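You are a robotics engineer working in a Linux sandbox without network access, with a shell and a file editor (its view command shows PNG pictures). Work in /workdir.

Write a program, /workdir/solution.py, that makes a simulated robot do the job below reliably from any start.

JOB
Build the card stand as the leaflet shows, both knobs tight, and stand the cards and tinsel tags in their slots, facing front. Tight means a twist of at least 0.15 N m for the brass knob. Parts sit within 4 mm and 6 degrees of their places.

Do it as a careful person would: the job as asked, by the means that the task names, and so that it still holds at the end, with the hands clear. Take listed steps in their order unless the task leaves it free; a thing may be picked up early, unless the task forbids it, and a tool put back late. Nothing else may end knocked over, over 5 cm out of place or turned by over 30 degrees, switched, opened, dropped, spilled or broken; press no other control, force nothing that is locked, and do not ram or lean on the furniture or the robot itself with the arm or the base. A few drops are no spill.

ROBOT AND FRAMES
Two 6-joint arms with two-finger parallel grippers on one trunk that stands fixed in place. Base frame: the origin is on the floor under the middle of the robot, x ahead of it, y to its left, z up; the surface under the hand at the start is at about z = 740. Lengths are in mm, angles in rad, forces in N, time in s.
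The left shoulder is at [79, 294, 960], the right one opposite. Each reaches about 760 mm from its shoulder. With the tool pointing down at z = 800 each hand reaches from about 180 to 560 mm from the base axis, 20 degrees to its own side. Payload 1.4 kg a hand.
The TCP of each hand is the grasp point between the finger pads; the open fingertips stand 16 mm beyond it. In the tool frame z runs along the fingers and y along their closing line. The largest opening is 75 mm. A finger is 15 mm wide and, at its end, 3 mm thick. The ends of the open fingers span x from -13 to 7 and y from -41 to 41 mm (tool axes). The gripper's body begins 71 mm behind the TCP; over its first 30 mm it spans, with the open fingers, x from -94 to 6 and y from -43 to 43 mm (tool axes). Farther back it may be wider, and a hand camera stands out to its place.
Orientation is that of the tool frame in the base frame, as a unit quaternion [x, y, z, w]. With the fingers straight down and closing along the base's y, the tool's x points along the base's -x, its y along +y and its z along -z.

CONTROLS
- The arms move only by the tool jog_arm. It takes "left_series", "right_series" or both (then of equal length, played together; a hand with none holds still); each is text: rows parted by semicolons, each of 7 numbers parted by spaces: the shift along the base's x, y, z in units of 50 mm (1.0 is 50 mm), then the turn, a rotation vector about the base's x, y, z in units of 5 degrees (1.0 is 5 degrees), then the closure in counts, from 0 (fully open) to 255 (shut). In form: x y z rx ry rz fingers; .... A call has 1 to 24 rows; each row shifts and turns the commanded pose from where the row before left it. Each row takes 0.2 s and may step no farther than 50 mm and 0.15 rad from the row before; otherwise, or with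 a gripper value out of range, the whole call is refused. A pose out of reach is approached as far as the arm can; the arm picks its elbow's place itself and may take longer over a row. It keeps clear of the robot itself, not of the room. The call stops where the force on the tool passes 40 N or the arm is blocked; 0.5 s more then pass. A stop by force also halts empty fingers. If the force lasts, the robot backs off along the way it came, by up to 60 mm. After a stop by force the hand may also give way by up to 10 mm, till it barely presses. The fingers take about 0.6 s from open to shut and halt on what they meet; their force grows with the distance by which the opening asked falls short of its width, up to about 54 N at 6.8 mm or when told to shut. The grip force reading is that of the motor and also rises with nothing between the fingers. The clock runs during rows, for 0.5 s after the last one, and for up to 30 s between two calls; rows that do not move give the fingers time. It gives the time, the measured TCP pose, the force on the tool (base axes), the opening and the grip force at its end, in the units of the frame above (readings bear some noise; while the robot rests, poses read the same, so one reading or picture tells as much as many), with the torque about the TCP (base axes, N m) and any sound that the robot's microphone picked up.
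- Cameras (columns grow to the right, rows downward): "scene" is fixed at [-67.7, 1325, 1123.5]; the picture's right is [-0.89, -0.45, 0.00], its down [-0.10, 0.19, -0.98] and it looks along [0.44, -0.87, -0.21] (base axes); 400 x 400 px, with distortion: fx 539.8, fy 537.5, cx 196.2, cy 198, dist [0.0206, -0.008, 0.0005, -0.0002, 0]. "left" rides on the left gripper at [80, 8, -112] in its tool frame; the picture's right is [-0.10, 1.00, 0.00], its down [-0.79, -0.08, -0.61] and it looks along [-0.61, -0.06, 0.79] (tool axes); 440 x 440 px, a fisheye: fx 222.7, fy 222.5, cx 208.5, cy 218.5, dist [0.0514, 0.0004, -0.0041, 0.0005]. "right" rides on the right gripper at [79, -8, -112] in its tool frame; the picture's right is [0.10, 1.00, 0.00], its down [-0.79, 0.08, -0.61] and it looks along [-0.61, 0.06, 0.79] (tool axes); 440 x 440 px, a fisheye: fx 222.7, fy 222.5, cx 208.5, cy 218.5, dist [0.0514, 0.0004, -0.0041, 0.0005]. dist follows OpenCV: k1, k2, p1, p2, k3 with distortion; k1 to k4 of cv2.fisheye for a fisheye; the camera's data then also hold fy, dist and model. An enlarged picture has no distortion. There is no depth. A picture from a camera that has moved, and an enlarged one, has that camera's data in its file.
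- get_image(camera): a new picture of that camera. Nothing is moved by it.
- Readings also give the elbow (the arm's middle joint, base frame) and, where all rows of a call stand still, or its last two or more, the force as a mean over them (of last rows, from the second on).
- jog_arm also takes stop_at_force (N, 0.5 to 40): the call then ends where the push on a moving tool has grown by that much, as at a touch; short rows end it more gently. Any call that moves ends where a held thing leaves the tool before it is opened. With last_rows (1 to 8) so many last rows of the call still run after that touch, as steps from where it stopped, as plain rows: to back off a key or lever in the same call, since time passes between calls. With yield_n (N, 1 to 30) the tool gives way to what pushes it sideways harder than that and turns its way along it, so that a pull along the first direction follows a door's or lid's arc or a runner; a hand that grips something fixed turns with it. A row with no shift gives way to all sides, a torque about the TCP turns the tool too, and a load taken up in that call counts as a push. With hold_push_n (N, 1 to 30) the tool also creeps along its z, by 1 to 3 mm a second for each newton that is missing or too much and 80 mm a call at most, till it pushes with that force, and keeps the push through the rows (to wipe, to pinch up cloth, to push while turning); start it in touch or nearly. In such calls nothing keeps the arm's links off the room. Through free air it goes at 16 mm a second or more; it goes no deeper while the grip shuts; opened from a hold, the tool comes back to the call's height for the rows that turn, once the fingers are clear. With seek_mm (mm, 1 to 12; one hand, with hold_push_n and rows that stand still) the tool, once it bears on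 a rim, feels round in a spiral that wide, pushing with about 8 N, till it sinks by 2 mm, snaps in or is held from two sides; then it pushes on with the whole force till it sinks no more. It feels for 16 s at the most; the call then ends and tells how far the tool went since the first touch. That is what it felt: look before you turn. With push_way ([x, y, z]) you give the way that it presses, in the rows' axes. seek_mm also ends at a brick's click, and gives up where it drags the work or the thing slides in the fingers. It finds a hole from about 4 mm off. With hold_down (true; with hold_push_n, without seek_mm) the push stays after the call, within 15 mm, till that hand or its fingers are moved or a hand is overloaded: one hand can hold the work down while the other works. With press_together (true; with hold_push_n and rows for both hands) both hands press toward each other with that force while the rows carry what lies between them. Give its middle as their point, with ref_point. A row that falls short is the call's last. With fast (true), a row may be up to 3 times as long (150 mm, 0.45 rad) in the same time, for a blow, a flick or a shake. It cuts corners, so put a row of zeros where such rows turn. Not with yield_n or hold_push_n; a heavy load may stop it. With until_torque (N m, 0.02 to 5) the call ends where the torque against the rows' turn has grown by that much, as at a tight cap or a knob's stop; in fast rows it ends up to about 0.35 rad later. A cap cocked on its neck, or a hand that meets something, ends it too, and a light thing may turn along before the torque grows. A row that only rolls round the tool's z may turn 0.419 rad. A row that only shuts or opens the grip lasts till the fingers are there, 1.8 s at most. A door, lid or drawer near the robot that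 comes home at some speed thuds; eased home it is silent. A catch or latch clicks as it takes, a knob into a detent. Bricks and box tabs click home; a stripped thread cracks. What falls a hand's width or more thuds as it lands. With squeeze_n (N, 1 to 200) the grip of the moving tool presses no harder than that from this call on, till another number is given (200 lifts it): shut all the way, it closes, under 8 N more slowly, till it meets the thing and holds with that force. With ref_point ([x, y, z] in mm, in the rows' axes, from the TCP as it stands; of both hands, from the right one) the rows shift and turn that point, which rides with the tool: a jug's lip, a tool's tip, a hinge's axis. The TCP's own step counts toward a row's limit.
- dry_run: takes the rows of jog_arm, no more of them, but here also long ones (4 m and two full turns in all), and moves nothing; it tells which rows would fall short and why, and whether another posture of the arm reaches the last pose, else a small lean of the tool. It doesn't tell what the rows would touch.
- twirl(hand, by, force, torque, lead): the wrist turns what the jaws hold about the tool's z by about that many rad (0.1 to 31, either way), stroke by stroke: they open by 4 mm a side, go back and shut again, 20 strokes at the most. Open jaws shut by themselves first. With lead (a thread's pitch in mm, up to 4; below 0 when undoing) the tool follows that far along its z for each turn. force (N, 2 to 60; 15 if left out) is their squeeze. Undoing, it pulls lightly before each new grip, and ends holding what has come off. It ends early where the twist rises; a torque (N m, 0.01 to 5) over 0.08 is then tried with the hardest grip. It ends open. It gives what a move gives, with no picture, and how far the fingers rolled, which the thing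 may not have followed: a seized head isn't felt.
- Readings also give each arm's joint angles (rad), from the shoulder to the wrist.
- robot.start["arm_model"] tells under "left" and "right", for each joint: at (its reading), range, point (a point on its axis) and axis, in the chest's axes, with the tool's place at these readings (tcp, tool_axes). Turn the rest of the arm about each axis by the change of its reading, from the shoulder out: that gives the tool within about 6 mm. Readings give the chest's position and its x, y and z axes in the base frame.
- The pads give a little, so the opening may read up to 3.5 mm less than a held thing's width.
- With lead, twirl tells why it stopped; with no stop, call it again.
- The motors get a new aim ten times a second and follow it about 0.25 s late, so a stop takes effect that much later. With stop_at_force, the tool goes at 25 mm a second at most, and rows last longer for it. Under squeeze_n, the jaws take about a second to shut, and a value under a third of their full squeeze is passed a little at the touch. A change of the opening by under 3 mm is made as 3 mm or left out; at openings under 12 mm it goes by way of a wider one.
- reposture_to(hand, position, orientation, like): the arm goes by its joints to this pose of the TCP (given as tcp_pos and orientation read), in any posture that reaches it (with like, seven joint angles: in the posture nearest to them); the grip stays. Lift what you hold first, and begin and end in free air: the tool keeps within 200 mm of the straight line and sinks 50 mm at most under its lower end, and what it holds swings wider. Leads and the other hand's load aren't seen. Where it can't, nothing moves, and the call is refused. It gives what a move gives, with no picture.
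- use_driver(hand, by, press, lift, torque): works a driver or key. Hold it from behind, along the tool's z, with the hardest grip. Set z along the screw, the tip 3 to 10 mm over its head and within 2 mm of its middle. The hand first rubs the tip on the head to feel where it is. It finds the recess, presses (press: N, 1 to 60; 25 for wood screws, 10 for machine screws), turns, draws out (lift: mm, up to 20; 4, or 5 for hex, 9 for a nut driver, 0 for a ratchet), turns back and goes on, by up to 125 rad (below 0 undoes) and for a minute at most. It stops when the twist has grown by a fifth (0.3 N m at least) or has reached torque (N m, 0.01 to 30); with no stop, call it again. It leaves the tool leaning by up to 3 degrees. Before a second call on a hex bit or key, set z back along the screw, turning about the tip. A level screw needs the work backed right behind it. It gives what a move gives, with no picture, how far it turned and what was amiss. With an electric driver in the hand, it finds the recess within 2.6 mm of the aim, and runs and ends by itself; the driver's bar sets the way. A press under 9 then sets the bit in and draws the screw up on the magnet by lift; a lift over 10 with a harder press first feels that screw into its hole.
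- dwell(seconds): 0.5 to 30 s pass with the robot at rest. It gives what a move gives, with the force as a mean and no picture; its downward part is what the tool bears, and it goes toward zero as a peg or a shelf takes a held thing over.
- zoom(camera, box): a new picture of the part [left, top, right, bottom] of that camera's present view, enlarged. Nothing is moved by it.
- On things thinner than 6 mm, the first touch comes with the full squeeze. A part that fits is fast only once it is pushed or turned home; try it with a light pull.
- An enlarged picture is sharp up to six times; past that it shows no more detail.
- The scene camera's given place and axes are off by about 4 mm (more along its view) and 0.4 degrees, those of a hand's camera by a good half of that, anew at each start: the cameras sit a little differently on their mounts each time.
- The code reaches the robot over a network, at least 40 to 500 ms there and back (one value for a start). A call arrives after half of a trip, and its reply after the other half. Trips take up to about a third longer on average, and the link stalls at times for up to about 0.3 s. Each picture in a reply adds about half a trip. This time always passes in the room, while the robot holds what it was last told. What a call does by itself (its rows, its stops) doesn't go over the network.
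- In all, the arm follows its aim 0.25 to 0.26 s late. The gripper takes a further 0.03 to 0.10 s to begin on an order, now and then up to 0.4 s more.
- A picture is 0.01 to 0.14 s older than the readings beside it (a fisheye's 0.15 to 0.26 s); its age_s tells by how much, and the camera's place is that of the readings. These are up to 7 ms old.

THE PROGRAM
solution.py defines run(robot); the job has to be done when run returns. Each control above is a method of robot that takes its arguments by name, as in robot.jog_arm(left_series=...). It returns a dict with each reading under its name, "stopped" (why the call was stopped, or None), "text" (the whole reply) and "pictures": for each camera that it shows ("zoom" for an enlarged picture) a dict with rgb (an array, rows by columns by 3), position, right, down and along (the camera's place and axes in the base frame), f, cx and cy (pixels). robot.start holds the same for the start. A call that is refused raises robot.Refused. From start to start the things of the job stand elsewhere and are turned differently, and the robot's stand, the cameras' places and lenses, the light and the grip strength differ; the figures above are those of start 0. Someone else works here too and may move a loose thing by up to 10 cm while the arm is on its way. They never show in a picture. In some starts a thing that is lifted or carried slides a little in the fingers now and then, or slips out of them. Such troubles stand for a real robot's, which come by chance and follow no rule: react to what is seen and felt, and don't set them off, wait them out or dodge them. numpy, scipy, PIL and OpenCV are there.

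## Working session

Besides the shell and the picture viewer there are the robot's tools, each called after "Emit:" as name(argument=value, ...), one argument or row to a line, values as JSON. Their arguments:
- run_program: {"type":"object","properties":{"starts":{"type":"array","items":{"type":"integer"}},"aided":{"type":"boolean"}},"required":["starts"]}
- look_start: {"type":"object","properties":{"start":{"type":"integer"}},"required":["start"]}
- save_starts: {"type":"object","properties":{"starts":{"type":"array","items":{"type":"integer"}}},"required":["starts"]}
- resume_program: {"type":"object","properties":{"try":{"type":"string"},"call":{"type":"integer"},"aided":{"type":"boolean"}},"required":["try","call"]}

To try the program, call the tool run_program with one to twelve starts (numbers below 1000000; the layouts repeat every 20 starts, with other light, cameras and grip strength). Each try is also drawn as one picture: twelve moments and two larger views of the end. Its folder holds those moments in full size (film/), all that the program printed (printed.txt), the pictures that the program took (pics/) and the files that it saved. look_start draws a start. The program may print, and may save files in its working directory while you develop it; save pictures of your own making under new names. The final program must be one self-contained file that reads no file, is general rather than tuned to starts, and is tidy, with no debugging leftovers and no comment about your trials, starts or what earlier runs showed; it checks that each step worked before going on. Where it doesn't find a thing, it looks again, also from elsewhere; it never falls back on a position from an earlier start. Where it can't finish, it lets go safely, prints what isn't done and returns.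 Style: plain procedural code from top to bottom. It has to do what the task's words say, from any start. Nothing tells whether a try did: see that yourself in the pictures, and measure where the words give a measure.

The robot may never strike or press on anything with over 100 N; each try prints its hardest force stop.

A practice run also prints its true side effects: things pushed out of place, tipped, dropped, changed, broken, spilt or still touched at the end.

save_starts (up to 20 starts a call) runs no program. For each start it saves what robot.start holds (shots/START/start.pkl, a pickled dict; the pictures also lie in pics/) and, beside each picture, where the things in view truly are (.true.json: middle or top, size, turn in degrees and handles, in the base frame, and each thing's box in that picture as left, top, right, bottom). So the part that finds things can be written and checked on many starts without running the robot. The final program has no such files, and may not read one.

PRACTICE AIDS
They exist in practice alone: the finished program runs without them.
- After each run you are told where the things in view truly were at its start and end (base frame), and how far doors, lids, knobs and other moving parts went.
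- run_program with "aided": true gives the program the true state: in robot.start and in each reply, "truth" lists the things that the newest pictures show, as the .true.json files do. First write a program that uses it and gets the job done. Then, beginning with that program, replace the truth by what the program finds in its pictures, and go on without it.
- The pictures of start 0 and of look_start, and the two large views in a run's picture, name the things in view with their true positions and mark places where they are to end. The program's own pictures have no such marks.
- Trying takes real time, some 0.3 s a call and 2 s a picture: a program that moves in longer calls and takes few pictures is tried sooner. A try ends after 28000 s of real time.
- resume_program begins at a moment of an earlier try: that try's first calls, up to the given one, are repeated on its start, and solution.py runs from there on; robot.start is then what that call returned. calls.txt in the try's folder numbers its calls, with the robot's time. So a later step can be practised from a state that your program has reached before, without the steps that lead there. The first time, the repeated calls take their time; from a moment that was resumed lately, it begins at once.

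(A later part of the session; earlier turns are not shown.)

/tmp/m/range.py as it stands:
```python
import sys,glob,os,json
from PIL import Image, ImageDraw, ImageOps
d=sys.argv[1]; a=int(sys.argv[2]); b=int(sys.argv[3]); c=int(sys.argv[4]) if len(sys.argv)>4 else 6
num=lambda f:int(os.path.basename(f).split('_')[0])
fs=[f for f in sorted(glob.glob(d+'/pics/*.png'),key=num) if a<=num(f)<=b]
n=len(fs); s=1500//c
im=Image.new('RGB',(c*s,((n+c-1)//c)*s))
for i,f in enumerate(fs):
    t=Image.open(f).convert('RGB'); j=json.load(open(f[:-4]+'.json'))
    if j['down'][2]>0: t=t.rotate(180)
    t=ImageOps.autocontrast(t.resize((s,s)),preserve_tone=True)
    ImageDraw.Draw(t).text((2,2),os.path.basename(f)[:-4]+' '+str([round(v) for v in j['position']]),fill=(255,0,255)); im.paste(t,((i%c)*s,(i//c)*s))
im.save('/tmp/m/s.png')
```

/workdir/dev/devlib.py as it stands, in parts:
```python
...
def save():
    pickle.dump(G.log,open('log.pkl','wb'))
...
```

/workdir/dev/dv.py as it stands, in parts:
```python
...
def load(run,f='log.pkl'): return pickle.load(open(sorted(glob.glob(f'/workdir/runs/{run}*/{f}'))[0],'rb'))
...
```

View /tmp/m/s.png

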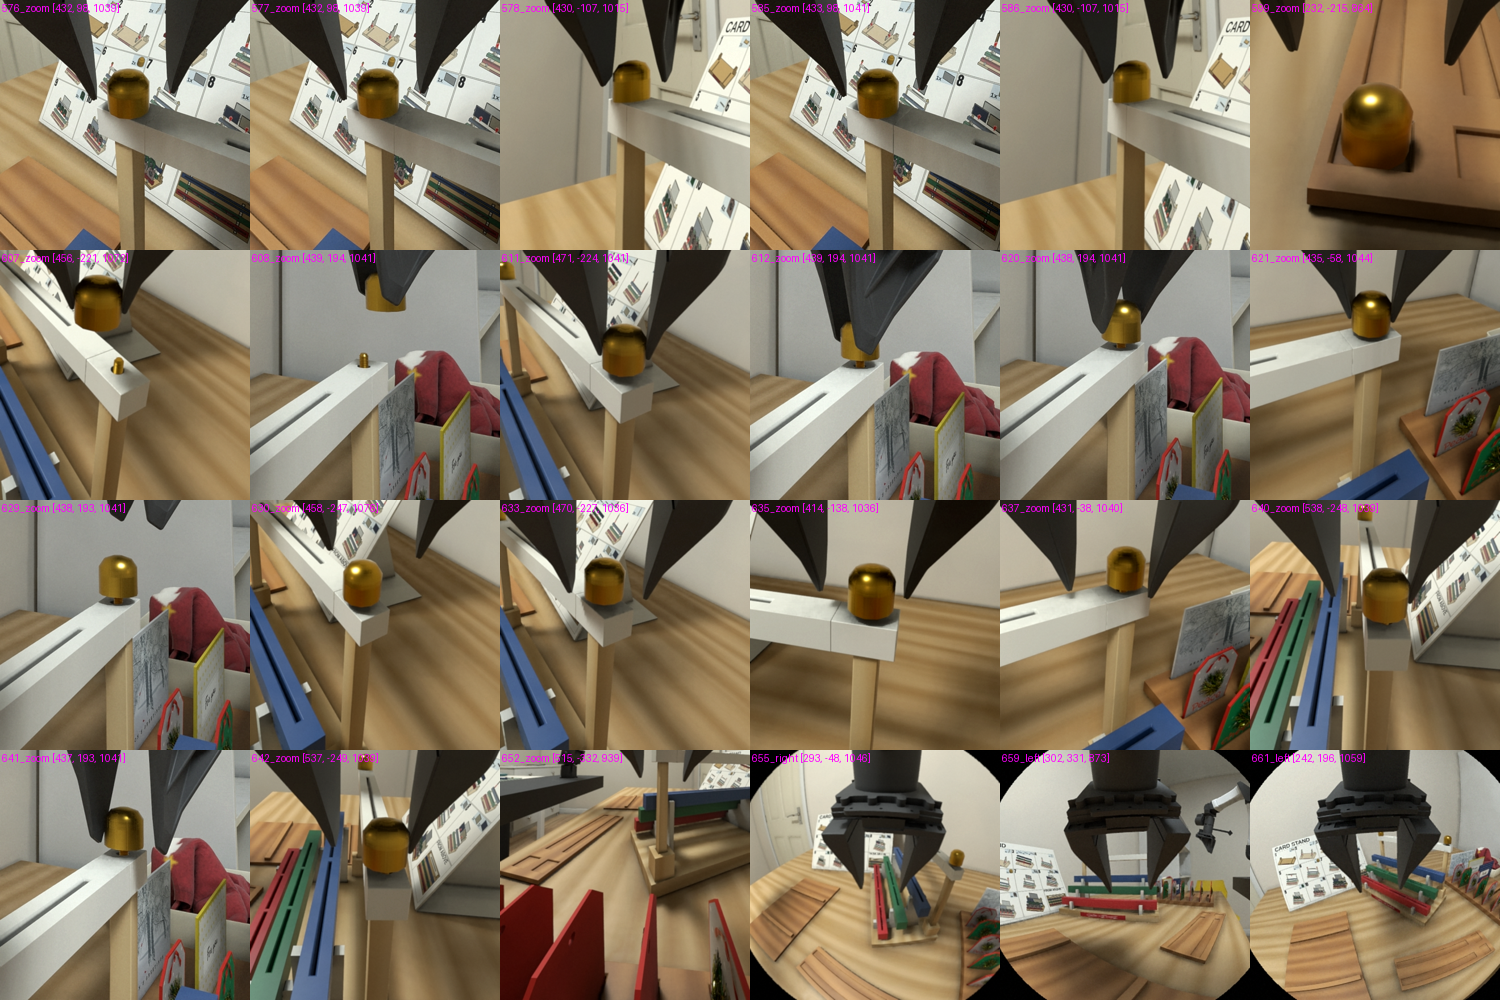

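```bash
cd /workdir/runs; python3 /tmp/m/range.py 067_start192 637 641 3; cd ..; cd dev; grep -n "KNOB_PAD\|FIRM_TWIST\|LEAST_TWIST\|^PAD\|THREAD_PITCH" p*.py | head -20; sed -n '/^def send/,/^def travel/p' p5_motion.py | head -190
```

```text
p4_world.py:7:PAD = shift(0, 0, 8)        # the middle of the pads, in the tool
p8_job.py:436:THREAD_PITCH = 1.0
p8_job.py:437:KNOB_PAD = shift(-3, 0, 0) @ PAD          # well away from the fingers' straight edge, over which a round knob would pop out
p8_job.py:438:LEAST_TWIST, FIRM_TWIST = 0.3, 0.42       # as read, with about 0.08 N m of the joints' friction
p8_job.py:516:        step.hand, step.grip = hand, shift(0, 0, 14.5) @ frame(grip[:3, :3]) @ inv(KNOB_PAD)
p8_job.py:589:                if (len(twists) > 2 and twist > FIRM_TWIST) if firm else twist > 0.18:
p8_job.py:591:            stalls = stalls + 1 if firm and twist > LEAST_TWIST else 0
p8_job.py:596:            gap, least_gap = np.add((gap, least_gap), THREAD_PITCH * (angle - first) / 360)
def send(aims, **options):
    """Plays rows that lead to these aims ({hand: poses as they are read}). Tells why it was stopped."""
    steps = {hand: [(a, b[:3, 3] - a[:3, 3], rotvec(b[:3, :3] @ a[:3, :3].T)) for a, b in zip([now.arms[hand].aim] + poses, poses)]
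             for hand, poses in aims.items()}
    parts = 1 + np.max([[int(max(np.linalg.norm(way) / 49, np.linalg.norm(turn) / 0.148)) for _, way, turn in each]
                        for each in steps.values()], axis=0)
    aims = {hand: [frame(rot_of(turn * k / n) @ T[:3, :3], T[:3, 3] + way * k / n)
                   for (T, way, turn), n in zip(steps[hand], parts) for k in range(1, n + 1)] for hand in aims}
    for first in range(0, max(map(len, aims.values())), 24):
        series, before = {}, {hand: read_joints(hand) for hand in HANDS}
        ways = {hand: [now.arms[hand].aim] + poses[first:first + 24] for hand, poses in aims.items()}
        for hand, poses in ways.items():
            steps = [[*(b - a)[:3, 3] / 50, *rotvec(b[:3, :3] @ a[:3, :3].T) / (5 * DEG)] for a, b in zip(poses, poses[1:])]
            closure = " %d" % round(255 * (1 - now.arms[hand].opening / 75))
            series[hand + "_series"] = ";".join(" ".join("%.5f" % v for v in step) + closure for step in steps)
        now.reply = now.robot.jog_arm(**series, **options)
        for hand, poses in ways.items():
            arm_moved(hand, np.abs(read_joints(hand) - before[hand]).sum())
            now.arms[hand].aim = read_pose(hand) if now.reply["stopped"] else aim_reached(hand, poses)
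        if now.reply["stopped"] or "out of reach" in now.reply["text"]:
            return now.reply["stopped"] or "a pose is out of reach"
    return None


def readings_for(hand, q):
    """The joint readings at which the arm truly stands at these joint angles."""
    goal, guess = arm_links(hand, q, 0)[0][1], q - now.arms[hand].error[:6]
    T, slope = arm_truth(hand, guess)
    weight = np.array([1, 1, 1, 200, 200, 200])
    J = slope[:, :6] * weight[:, None]
    return guess + np.linalg.solve(J.T @ J + 200 * np.eye(6), J.T @ (pose_step(inv(T) @ goal) * weight))


def within_limits(q):
    return np.clip(q, JOINT_LOW + 0.01, JOINT_HIGH - 0.01)


def aims_along(hand, path, pace=1.0):
    """Aims for rows along a path of joint angles, easing in and out."""
    sag = now.arms[hand].sag
    path = [arm_joints(hand, now.arms[hand].aim)[0]] + [within_limits(readings_for(hand, q) - sag) for q in path]
    fine = np.vstack([np.linspace(a, b, 2 + int(np.abs(b - a).max() / 0.05))[1:] for a, b in zip(path, path[1:])])
    fine = np.vstack([path[0], fine])
    poses = [arm_pose(hand, q) for q in fine]
    steps = np.array([pose_step(inv(a) @ b) for a, b in zip(poses, poses[1:])])
    rows = np.max([np.linalg.norm(steps[:, :3], axis=1) / 44, np.linalg.norm(steps[:, 3:], axis=1) / 0.135,
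                   np.abs(np.diff(fine, axis=0)).max(1) / 0.2], axis=0)
    clock = np.concatenate([[0], np.cumsum(rows + 1e-6)]) / pace
    speeds = np.concatenate([[0.5], np.ones(max(0, int(clock[-1]))), [0.5, 0.2]])
    times = np.cumsum(speeds) / speeds.sum() * clock[-1]
    return [arm_pose(hand, [np.interp(t, clock, column) for column in fine.T]) for t in times]


def follow(hand, path, pace=1.0):
    play(hand, aims_along(hand, path, pace))


def straight(hand, goal, start=None):
    """Joint angles along the straight way of the tool to a pose."""
    start = pose_of(hand) if start is None else start
    step = pose_step(inv(start) @ goal)
    count = 1 + int(max(np.linalg.norm(step[:3]) / 15, np.linalg.norm(step[3:]) / 0.1))
    return [joints_for(hand, start @ step_pose(step * k / count))[0] for k in range(1, count + 1)]


def park_joints(hand):
    return joints_for(hand, tool_pose((270, 440 * SIDE[hand], 1010), 15 * SIDE[hand], 20, 15 * SIDE[hand]))[0]


def park(hand):
    path = find_path(hand, park_joints(hand))
    if path is not None and np.abs(path[0] - path[-1]).max() > 0.1:
        follow(hand, path[1:])


def travel(hand, goal, alone=False):
```

View /tmp/m/s.png

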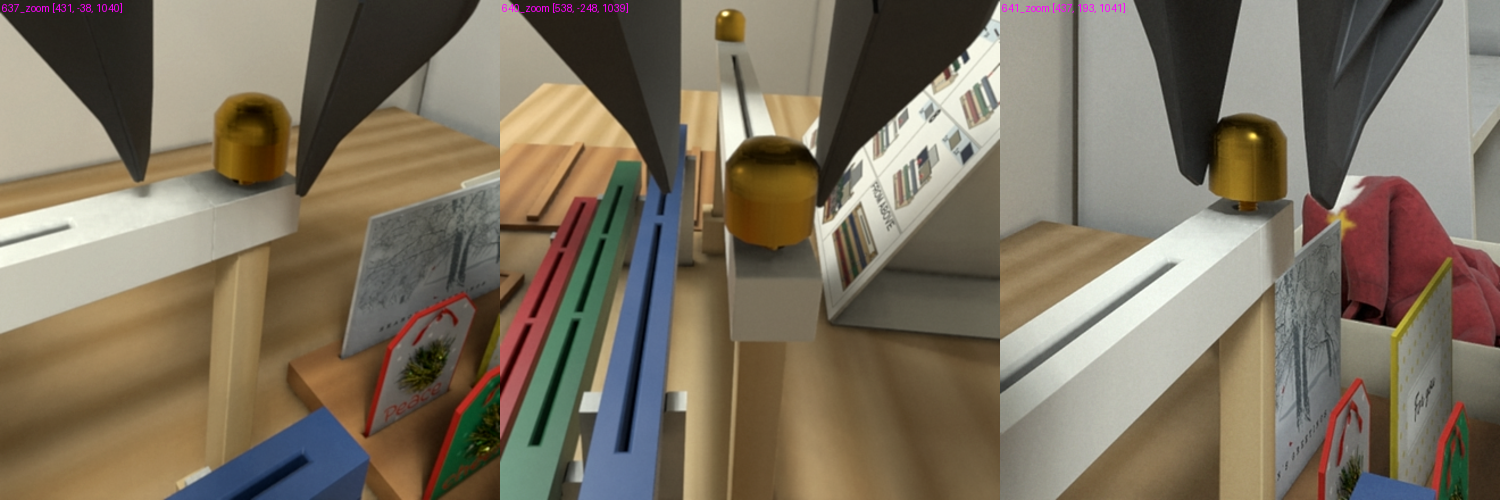

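```bash
cd /workdir/runs; cat > /tmp/m/knobs.py <<'E'
import sys,glob,os,json
import numpy as np
from PIL import Image, ImageDraw, ImageOps
num=lambda f:int(os.path.basename(f).split('_')[0])
tiles=[]
for d in sys.argv[1:]:
    fs=sorted(glob.glob(d+'/pics/*_zoom.png'),key=num)
    js=[json.load(open(f[:-4]+'.json')) for f in fs]
    P=np.array([j['position'] for j in js]); A=np.array([j['along'] for j in js]); N=np.array([num(f) for f in fs])
    used=set()
    for i in range(len(fs)):
        if i in used or P[i,2]<930: continue
        g=[k for k in range(i,len(fs)) if np.linalg.norm(P[k]-P[i])<8 and A[k]@A[i]>0.995 and N[k]-N[i]<300]
        if len(g)>=4 and N[g[-1]]-N[g[0]]>60:
            used|=set(g)
            k=g[-1]
            t=Image.open(fs[k]).convert('RGB')
            if js[k]['down'][2]>0: t=t.rotate(180)
            w,h=t.size; t=t.crop((int(w*.33),int(h*.22),int(w*.67),int(h*.56)))
            t=ImageOps.autocontrast(t.resize((150,150),Image.LANCZOS),preserve_tone=True)
            ImageDraw.Draw(t).text((2,2),'%s %d y%d'%(d[-3:],N[k],P[k,1]),fill=(255,0,255))
            if js[k]['f']>1300: tiles.append(t)
            print(d[-3:],N[g[0]],N[k],len(g),P[k].round(),js[k]['f'], end=' | ')
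    print()
c=10
im=Image.new('RGB',(c*150,((len(tiles)+c-1)//c)*150))
for i,t in enumerate(tiles): im.paste(t,((i%c)*150,(i//c)*150))
im.save('/tmp/m/k.png')
E
python3 /tmp/m/knobs.py 067_start19[3-4]
```

```text
193 440 601 13 [ 496. -101. 1011.] 916.2 | 193 469 600 13 [ 430.  136. 1038.] 415.3 | 193 619 790 12 [ 348.  250. 1058.] 810.6 | 193 650 791 12 [ 500. -186. 1040.] 453.1 | 
194 450 607 9 [ 399. -309. 1002.] 962.0 | 194 461 606 12 [ 450.   23. 1002.] 456.7 | 194 648 833 11 [ 497.  167. 1013.] 932.4 | 194 660 834 15 [ 546. -322. 1004.] 464.0 | Traceback (most recent call last):
    fh = fp.fileno()
         ^^^^^^^^^
AttributeError: '_idat' object has no attribute 'fileno'

During handling of the above exception, another exception occurred:

Traceback (most recent call last):
  File "/tmp/m/knobs.py", line 28, in <module>
    im.save('/tmp/m/k.png')
    ~~~~~~~^^^^^^^^^^^^^^^^
ValueError: cannot write empty image
```

```bash
cd /workdir/runs; sed -i "s/js\[k\]\['f'\]>1300/js[k]['f']>600/; s/(150,150)/(214,214)/; s/c=10/c=7/; s/\*150/*214/g; s/int(w\*.33),int(h\*.22),int(w\*.67),int(h\*.56)/int(w*.25),int(h*.18),int(w*.75),int(h*.68)/" /tmp/m/knobs.py; python3 /tmp/m/knobs.py 067_start19[3-7] 067_start199 067_start20* > /tmp/m/k.txt; wc /tmp/m/k.txt
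```

```text
  10  449 1935 /tmp/m/k.txt
```

View /tmp/m/k.png

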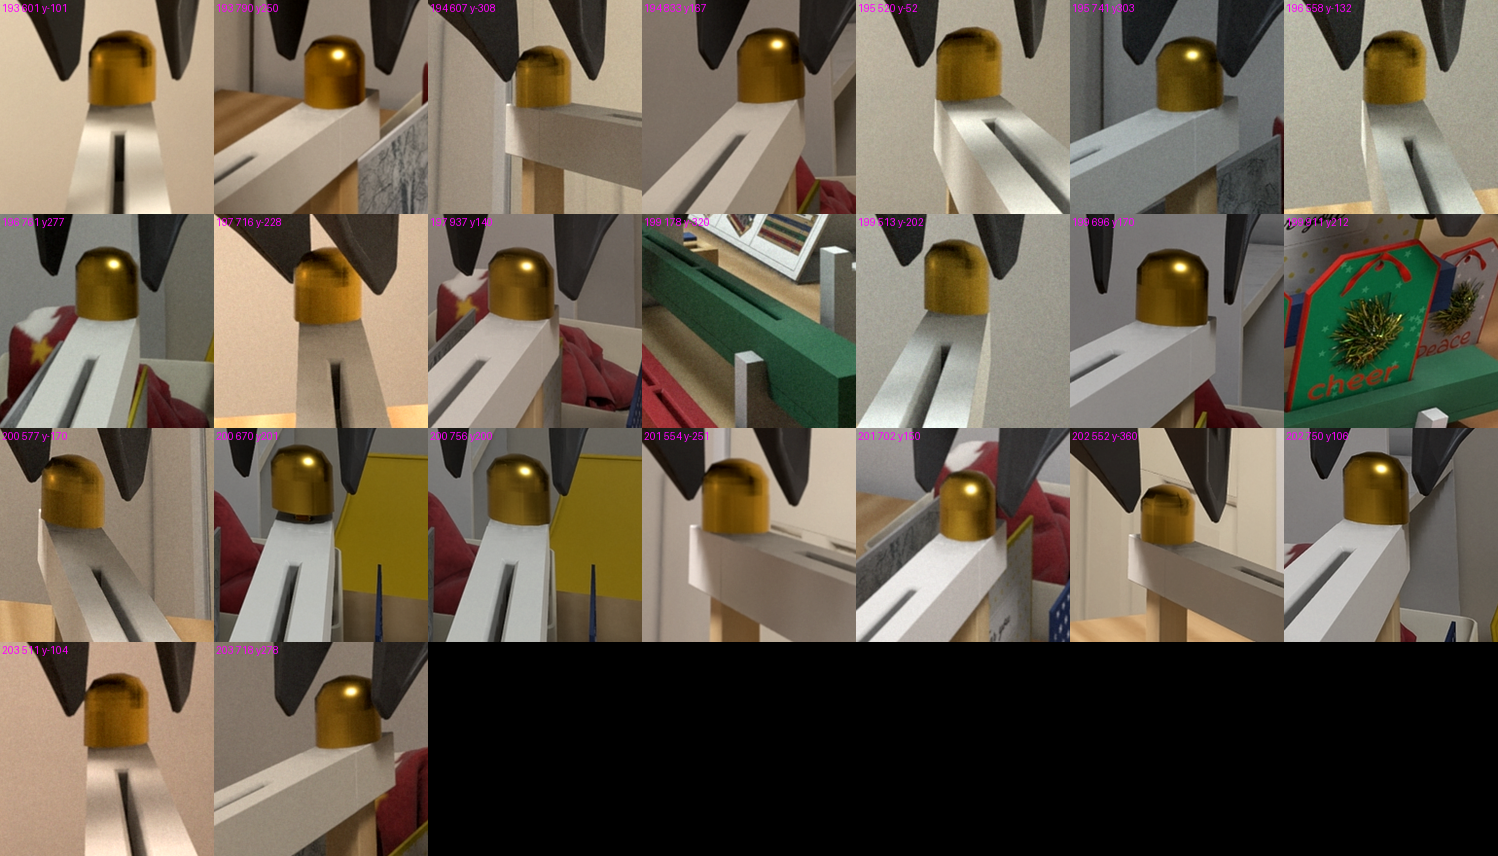

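```bash
cd /workdir/dev; sed -n '/^def take_picture/,/^def [a-z_]*(/p' p*.py | head -40; sed -n '/^def fit_thing/,/^def refind/p' p6_look.py | head -120; cat mk.py; ls; ls ../runs/063_start176 | head; ls ../runs/063_start176 | wc -l
```

```text
def take_picture(camera, points=None, border=12):
    """A picture from a camera, enlarged so that it just shows these points of the room."""
    part = points is not None and zoom_box(now.lenses[camera], apply(inv(pose_of(camera + " camera")), points), border)
    if part:
        return prepare(now.robot.zoom(camera=camera, box=part)["pictures"]["zoom"], now.gains[camera])
    return prepare(now.robot.get_image(camera=camera)["pictures"][camera], now.gains[camera])


def balance(camera, pic):
def fit_thing(camera, pic, name, whole=False, extra=0.0):
    """Fits a thing (whole: with all that rides on it; the bar always with its posts) to a picture, without taking the result in."""
    names, scene, up = view_from(pose_of(camera + " camera"))
    group = [names.index(n) for n in riders(name) if whole or n == name or name == "bar" and now.things[n].kind == "post"]
    _, slope, cov = relation(name, camera + " camera")
    step, information, matched, weight = fit_model(pic, scene, group, up, cov + extra)
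    index = group[0]
    scene[index] = scene[index][0], scene[index][1] @ step_pose(step)
    expected, seen = seen_colours(pic, scene, index, up)
    colour = colour_match(seen, expected).mean() if len(seen) > 8 else 0.5
    return SimpleNamespace(name=name, slope=slope, cov=cov + extra, step=step, pose=pose_of(name) @ step_pose(step),
                           information=information, matched=matched, weight=weight, whole=whole and len(group) > 1,
                           merit=weight * (matched - 0.5) * colour,
                           good=matched > 0.45 and weight > 2 and colour > (0.1 if is_card(name) else 0.2))


def tempered(information, name, whole=False):
    """What is left of a fit's information when the errors of the models are allowed for.
    Pictures tell little of how a slim thing is turned about its own axis."""
    floor = spread(1.0, 0.4) if whole else spread(0.15, (0.08, 0.08, 30 if now.things[name].kind in ("post", "knob") else 0.08))
    return np.linalg.solve(2 * np.eye(6) + information @ floor, information)


def take_in(fit):
    prior, raw = fit.cov + spread(0.02, 0.01), fit.information + spread(1e-4, 1e-2)
    correct(fit.slope, fit.step + np.linalg.solve(raw, np.linalg.solve(prior, fit.step)), tempered(raw, fit.name, fit.whole))


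def best_guess(camera, pic, name, guesses, beat=0.0, axis=None):
    """Fits a thing from each of these (parent, pose, covariance), and keeps the best fit if it is good enough,
    and if the picture shows where the thing lies along this axis."""
    thing = now.things[name]
    best = beat, None, thing.parent, thing.pose, now.cov.copy()
    room = fixtures(riders(name) + ["rack"], now.furniture[:1 if name in HOLDERS else 4])      # the rack has slots
    for guess in guesses:
        put(name, *guess)
        fit = fit_thing(camera, pic, name, whole=True)
        own_share = guess[2] @ np.linalg.solve(fit.cov, fit.step)
        inside = gap(blocks_of([(MODELS[thing.kind], pose_of(name) @ step_pose(own_share))]), room) < -9
        shown = axis is None or np.linalg.solve(np.eye(6) + fit.cov @ fit.information, fit.cov)[axis, axis] < fit.cov[axis, axis] / 3
        if fit.good and fit.merit > best[0] and shown and not inside:
            best = fit.merit, fit, thing.parent, thing.pose, now.cov.copy()
    _, fit, thing.parent, thing.pose, now.cov = best
    if fit:
        now.cov[thing.at, thing.at] *= 3
        take_in(fit)
    return fit


def check_slots(camera, pic, name):
    """A beam's edges fit whichever way up it is, so this looks for the face whose middle line is dark."""
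    names, scene, up = view_from(pose_of(camera + " camera"))
    (model, C), turns, darkness = scene[names.index(name)], (0, 180, 90, -90), []
    middle = shift(0, 0, model["high"][2] / 2)
    for turn in turns:
        face = C @ middle @ turn_y(turn) @ (shift(0, 0, 11) if turn % 180 else middle)
        points = apply(face, [(x, s * y, 0) for y in (12, 21, 30, 50, 60, 70) for s in (-1, 1) for x in (-7, 7, -2, -1, 0, 1, 2)])
        uv = project(pic, points)
        shown = in_picture(pic, uv) & (cast(scene, unit(points), up)[0] > np.linalg.norm(points, axis=1) - 1)
        across = unit(project(pic, points[::7] + face[:3, 1]) - uv[::7])[:, ::-1] * (-1, 1)
        wide = (np.abs(((uv[1::7] - uv[::7]) * across).sum(1)) > 5) & (unit(points[::7]) @ face[:3, 2] < -0.3)
        levels = sample(pic, uv.reshape(12, 7, 2)).sum(2)[shown.reshape(12, 7).all(1) & wide] + 60
        darkness.append(1 - np.median(levels[:, 2:].min(1) / levels[:, :2].min(1)) if len(levels) > 3 else 0.14)
    if max(darkness) > darkness[0] + 0.13:
        relabel(name, middle @ turn_y(turns[np.argmax(darkness)]) @ inv(middle))
        loosen(name, spread(2, 2))
        raise Trouble("the slots of the %s face another way" % name)


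def slides_of(name, matched):
    """Long edges fit wherever along them the model lies, so a part may have slid unnoticed: (along which of its axes,
    how far, the doubt that is left), or None."""
    kind, held = now.things[name].kind, now.things[name].parent in HANDS
    if kind in BEAMS and holder_of(name) != "base":
        return 1, range(15, 91, 15), spread((1, 8, 3), 1.5)
    if held and kind == "post":
        return 2, (4, 8), spread((1.5, 1.5, 2.5), 1.5)
    if held and kind != "knob" and matched < 0.8:
        return 2, range(10, 51, 10), spread((1, 5, 4), (4, 1.5, 1))
    return None


def measure(camera, pic, name, whole=False):
    """Corrects what is known of a thing from a picture, allowing for more play if it fits badly. Gives the fit."""
    thing, fit = now.things[name], fit_thing(camera, pic, name, whole)
    if fit.matched < 0.66 and fit.weight > 5 and thing.parent != camera:      # a hand sees what it holds edge-on
        for scale in (2, 12) if thing.parent in HANDS else (2,):
            extra = scale * play_of(name)
            moved = fit_thing(camera, pic, name, whole, extra)
            if moved.good and moved.matched > max(fit.matched + 0.12, 0.72 * fit.good):
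                loosen(name, extra)
                if name == "base" and riders(name)[1:]:
                    doubt_posture(camera, name, 3 * extra)
                fit = moved
                break
    slides = slides_of(name, fit.matched)
    if slides and fit.weight > 6 and thing.parent != camera:
        axis, distances, doubt = slides
        along = [(thing.parent, thing.pose @ shift(*np.eye(3)[axis] * way * s), doubt) for way in distances for s in (-1, 1)]
        slid = best_guess(camera, pic, name, along, max(fit.merit, 0) + 1 + 0.04 * fit.weight, axis)
        if slid:
            say("   slid", name)
            return slid
    if fit.good:
        take_in(fit)
        if thing.kind in BEAMS and holder_of(name) != "base":
            check_slots(camera, pic, name)
    return fit


def ends_of(name):
    """The two points of a part's foot that have to meet its seat."""
    kind = now.things[name].kind
    half = min(MODELS[kind]["high"][1], 148 if kind == "bar" else 118)
    return np.array([(0, -half, 0), (0, half, 0)])


def doubt_about(names, information=0.0):
    """How unsure (mm) the ends of the first thing are against the others, or else in the room, given this further
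    information on the steps of the things and of a camera."""
"""python3 mk.py [final] | [exp.py [RUN CALL]] [-q]"""
import sys,glob,base64,zlib
args=[a for a in sys.argv[1:] if a!='-q']
src=''.join(open(f).read() for f in sorted(glob.glob('/workdir/dev/p[1-9]_*.py')))
if args[:1]!=['final']:
    state,call=None,0
    if len(args)>2:
        call=int(args[2]); f=sorted(glob.glob(f'/workdir/runs/{args[1]}*/state_{call:04d}.pkl'))[0]
        state=base64.b64encode(zlib.compress(open(f,'rb').read())).decode()
    src+=open('/workdir/dev/harness.py').read()+f'\nSTATE={state!r}\nFIRST_CALL={call}\nFRESH={len(args)==1}\nVERBOSE={"-q" not in sys.argv}\nSTOP={__import__("os").environ.get("STOP")!r}\nDROPS={__import__("os").environ.get("DROPS","[]")}\n'
    if args: src+=open('/workdir/dev/'+args[0]).read()
else:
    src=''.join(l for l in src.splitlines(True) if not l.strip().startswith(('say(','strain = ','T = inv(seat_of(step)) @ pose_of(hand) @ inv(grip)')))
compile(src,'solution.py','exec')
open('/workdir/solution.py','w').write(src); print(len(src.splitlines()),'lines')
cards.py
crop.py
devlib.py
dg.sh
dv.py
e1.py
e2.py
ed.py
er.py
gl.sh
harness.py
j1.py
j2.py
jumps.py
k1.py
k2.py
k3.py
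k4.py
k5.py
k6.py
k7.py
k8.py
k9.py
kn.py
kp.py
lg.py
lk.py
mk.py
mont.py
near.py
old
p1_math.py
p2_vision.py
p3_models.py
p4_world.py
p5_motion.py
p6_look.py
p7_grips.py
p8_job.py
p9_run.py
q3.py
raw.py
reg.py
s1.py
s2.py
sl.py
st.py
t.py
t1.py
t14.py
t15.py
t2.py
t3.py
t4.py
t5.py
t6.py
t7.py
t8.py
tt.py
why.py
x1.py
x2.py
x3.py
x4.py
x5.py
x6.py
x7.py
x8.py
x9.py
0
```

```bash
cd /workdir/runs; cat 067_start198/printed.txt; wc -l 067_start198/calls.txt; python3 /tmp/m/range.py 067_start198 8 75 6
```

```text
side 0: stopped in row 6 (right hand): the held thing left the tool; the commanded pose is now the measured one
side 0: no grip on the side 0
side 0: no grip on the side 0
side 0: no grip on the side 0
side 0: the right hand did not shut on what it should
side 0: the right hand did not shut on what it should
side 0: the right hand did not shut on what it should
side 0: the side 0 is not where it was
side 0: the right hand did not shut on what it should
side 0: the right hand did not shut on what it should
Not done: side 0, side 1, red rail, green rail, blue rail, post 0, post 1, bar, knob 0, knob 1, winter card, navy card, yellow card, tag 0, tag 3, tag 5, tag 1, tag 2, tag 4, tag 6
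116 067_start198/calls.txt
```

View /tmp/m/s.png

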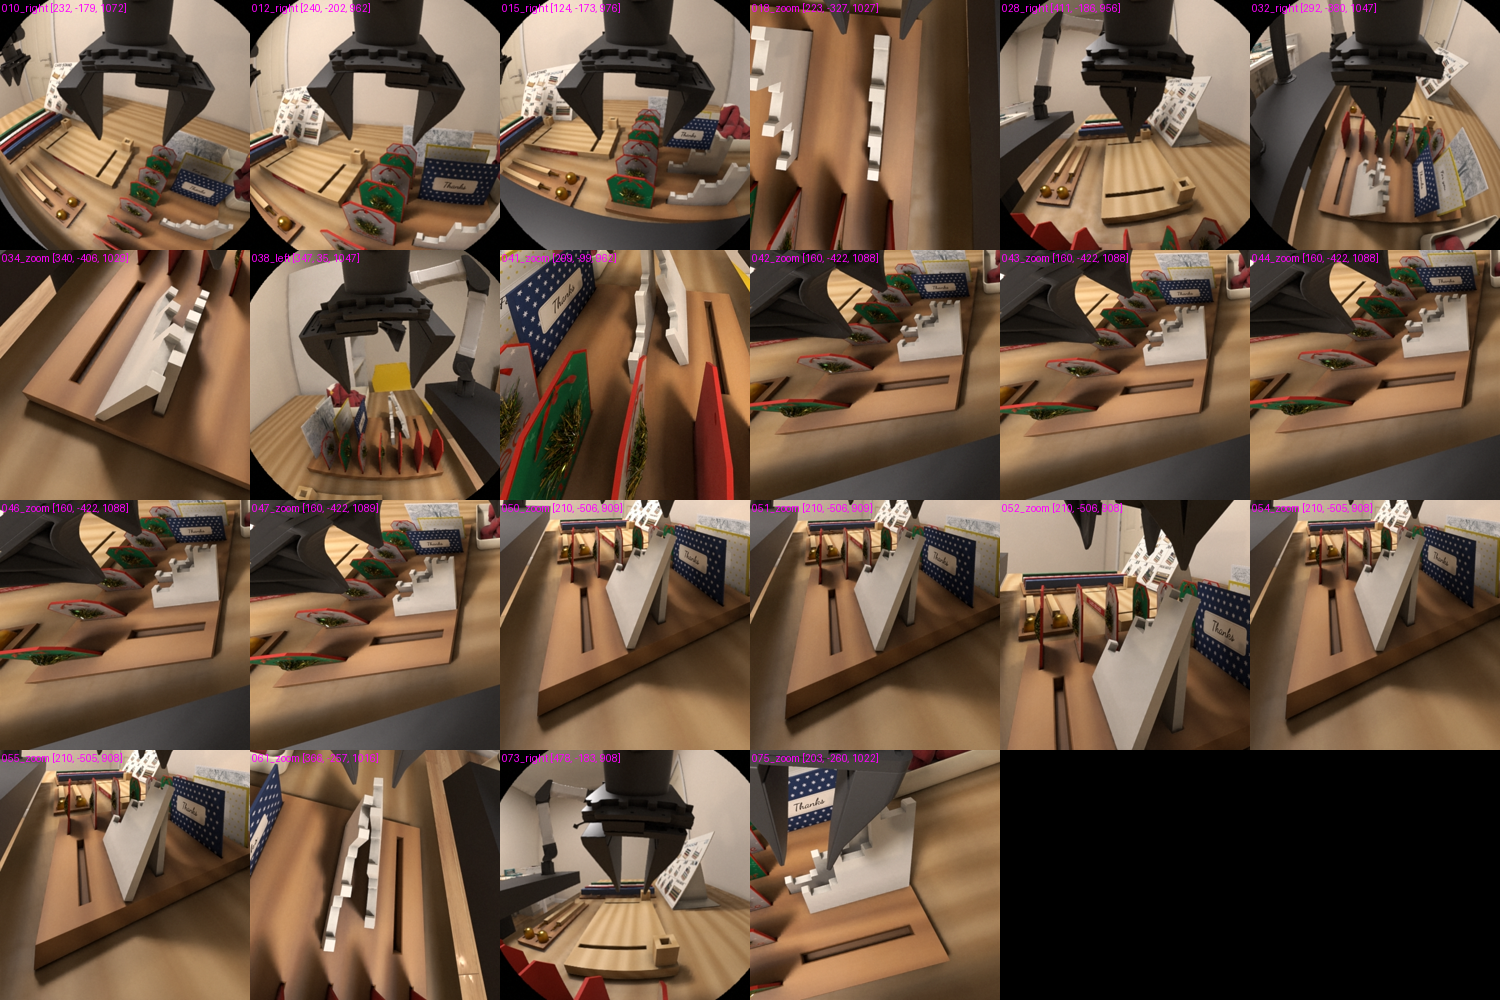

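```bash
cd /workdir/dev; sed -n '/^def prepare/,/^def [a-z_]*(/p' p2_vision.py | head -40; sed -n '/^def fit_model/,/^def [a-z_]*(/p' p2_vision.py | head -60; sed -n '/^def view_from/,/^def [a-z_]*(/p' p*.py | head -20; sed -n '/^def begin/,/^def [a-z_]*(/p' p*.py | head -40; grep -n "knob" p7_grips.py p3_models.py p9_run.py| head -20; sed -n '/^def creep/,/^def [a-z_]*(/p;/^def play(/,/^def [a-z_]*(/p' p5_motion.py; sed -n '/^def seat_of/,/^def [a-z_]*(/p' p*.py; cat devlib.py | head -30
```

```text
def prepare(picture, gain=1.0):
    """Adds the balanced, smoothed image and the camera's pose as it is read."""
    axes = np.array([picture["right"], picture["down"], picture["along"]], float).T
    u, _, vt = np.linalg.svd(axes)
    return dict(picture, image=cv2.GaussianBlur((picture["rgb"] * gain).astype(np.float32), (0, 0), 0.6),
                pose=frame(u @ vt, picture["position"]))


def project(pic, P):
def fit_model(pic, scene, group, up, cov):
    """Fits a rigid group of the scene to a picture. Gives the step from its expected pose, what the picture tells
    of that step, the share of edge points that lie on an edge, and their weight.
    Short edges are missed from far off, so a wide search that moves the group far is made again from there."""
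    expected, cov = scene[group[0]][1], cov + spread(0.02, 0.01)
    C, prior, wide, blur = expected, np.linalg.inv(cov), True, 2.0
    for stage in range(4):
        moved = [(model, C @ inv(expected) @ T if i in group else T) for i, (model, T) in enumerate(scene)]
        found = edge_samples(pic, moved, group, up, cov if wide else 0.05 * cov)
        if not found:
            return np.zeros(6), np.zeros((6, 6)), 0.0, 0
        mean = pose_step(inv(C) @ expected)
        starts, sigma = search_starts(found, mean, cov, 10) if wide else ([np.zeros(6)], blur)
        sigmas = list(np.geomspace(sigma, 1.0, 6)) + [0.8, 0.7, 0.7]
        d, information, _ = max((slide_to_edges(found, s, mean, prior, sigmas) for s in starts), key=lambda r: r[2])
        C, pixels = C @ step_pose(d), np.abs(found["J"] @ d).mean()
        if not wide and pixels < 0.4:
            break
        wide, blur = wide and pixels > 6 and stage < 2, 2.0 if wide else 1.0
    total = edge_match(found, found["J"] @ d, 0.8)[0]
    matched = ((total > 0.08) * found["share"]).sum() / found["share"].sum()
    return pose_step(inv(expected) @ C), information, matched, found["share"].sum()


# ---------------------------------------------------------------- colours, and the search for a thing on the table

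def seen_colours(pic, scene, index, up, count=400):
def view_from(camera_pose):
    """The names of the things, the scene in a camera's axes, and where up is."""
    names, scene = world_scene()
    return names, [(model, inv(camera_pose) @ T) for model, T in scene], camera_pose[2, :3]


def is_card(name):
def begin(robot):
    now.robot, now.reply, now.cov, now.things, now.arms = robot, robot.start, np.zeros((0, 0)), {}, {}
    now.rng, now.furniture = np.random.default_rng(0), [(TABLE, np.eye(4)), (TRUNK, np.eye(4))]
    now.meetings, now.whim, now.steps = {hand: [] for hand in HANDS}, 0.0, {}
    now.lenses = {camera: prepare(picture) for camera, picture in robot.start["pictures"].items()}
    now.gains = {camera: np.ones(3) for camera in now.lenses}
    for hand in HANDS:
        now.arms[hand] = SimpleNamespace(error=np.zeros(len(ARM_SPREAD)), at=add_state(np.diag(ARM_SPREAD ** 2)),
                                         aim=read_pose(hand), sag=np.zeros(6), going=np.zeros(6), opening=75.0, held=None)
        mount = inv(read_pose(hand)) @ now.lenses[hand]["pose"]
        add_thing(hand + " camera", None, hand, mount, spread(1.5, 0.25))
    add_thing("scene camera", None, None, now.lenses["scene"]["pose"], spread(5, 0.5))


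def arm_truth(hand, q):
p7_grips.py:13:    if kind == "knob":
p7_grips.py:29:    return [turn_z(a) for a in range(0, 360, 180 if kind in BEAMS else {"post": 90, "knob": 20}.get(kind, 360))]
p7_grips.py:213:            if picks and places and kind != "knob" and best[0] > picks[0].cost + places[0].cost + HANDOVER_COST:
p7_grips.py:225:    it can be picked up there for one of these places. A knob may also go on the post tray, which both hands reach."""
p7_grips.py:232:        floor = (x, y, TABLE_Z) if kind != "knob" or k % 3 else apply(pose_of("post tray"), now.rng.uniform((-26, -146, 9), (26, 90, 9)))
p7_grips.py:253:    if kind != "knob":
p7_grips.py:278:    steps += [make_step("knob %d" % k, [("bar", shift(0, y, 20))], 8) for k, y in enumerate((148, -148))]
p7_grips.py:304:    if kind == "knob":
p3_models.py:49:def knob_model():
p3_models.py:96:MODELS = {"base": base_model(), "side": side_model(), "post": post_model(), "bar": bar_model(), "knob": knob_model(),
def play(hand, aims, **options):
    stopped = send({hand: aims}, **options)
    if stopped or read_joints(hand)[2] < 0.2:
        raise Trouble(stopped or "the %s elbow is overstretched" % hand)


def miss(hand, goal, point):
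def creep(hand, path, extras):
    """Goes on slowly from where the arm has settled, taking up the friction of each big joint that turns back."""
    arm, aims, turned_at = now.arms[hand], [], path[0]
    for q, extra in zip(path, extras):
        going = np.where((q - turned_at) * arm.going < -0.002, -arm.going, arm.going)
        turned_at = np.where((q - turned_at) * going > 0, q, turned_at)
        arm.sag, arm.going = arm.sag - DEAD_BAND * (going - arm.going), going
        aims.append(aim_at(hand, q, extra))
    play(hand, aims)
def seat_of(step):
    """Where a part belongs. A beam lies along the line between its two supports."""
    poses = [pose_of(name) @ T @ shift(0, 0, -step.sink) @ turn_y(-step.lean) for name, T in step.supports]
    if len(poses) == 1:
        return poses[0]
    along = unit((poses[0] - poses[1])[:3, 3] * (1, 1, 0))
    return frame(np.array([np.cross(along, (0, 0, 1)), along, (0, 0, 1)]).T, (poses[0] + poses[1])[:3, 3] / 2)


def carrier_of(step):

import pickle
class G: pass
def init(robot):
    G.robot=robot; G.r=robot.start; G.grip={'left':0,'right':0}; G.log=[]
    G.cmd={h:read_pose(h) for h in HANDS}
def read_pose(h,r=None):
    r=r or G.r
    return frame(Rotation.from_quat(r[h+'_orientation']).as_matrix(),r[h+'_tcp_pos'])
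def read_q(h,r=None): return np.array((r or G.r)[h+'_joint angles'])[[0,1,3,4,5,6]]
def play(h,Ts,**k):
    rs=[]
    for T in Ts:
        C=G.cmd[h]
        d=np.r_[(T[:3,3]-C[:3,3])/50,rotvec(T[:3,:3]@C[:3,:3].T)/(5*DEG)]
        rs.append(' '.join('%.5f'%v for v in d)+' %d'%G.grip[h]); G.cmd[h]=T
    while rs:
        G.r=G.robot.jog_arm(**{h+'_series':';'.join(rs[:24])},**k); rs=rs[24:]
        if G.r['stopped']: print('STOPPED',G.r['stopped'])
def jmove(h,T):
    q0,_=arm_joints(h,G.cmd[h]); q1,room=arm_joints(h,T)
    if room<0.02: print('unreachable',h,T[:3,3],room); return False
    for n in range(1,60):
        Ts=[arm_pose(h,q0+(q1-q0)*i/n) for i in range(n+1)]
        ds=np.array([pose_step(inv(a)@b) for a,b in zip(Ts,Ts[1:])])
        if np.linalg.norm(ds[:,:3],axis=1).max()<40 and np.linalg.norm(ds[:,3:],axis=1).max()<0.13: break
    play(h,Ts[1:]+[Ts[-1]]*2); return True
def shot(h,name,box=None):
    r=G.robot.get_image(camera=h) if box is None else G.robot.zoom(camera=h,box=box)
    p=r['pictures'][h if box is None else 'zoom']
```

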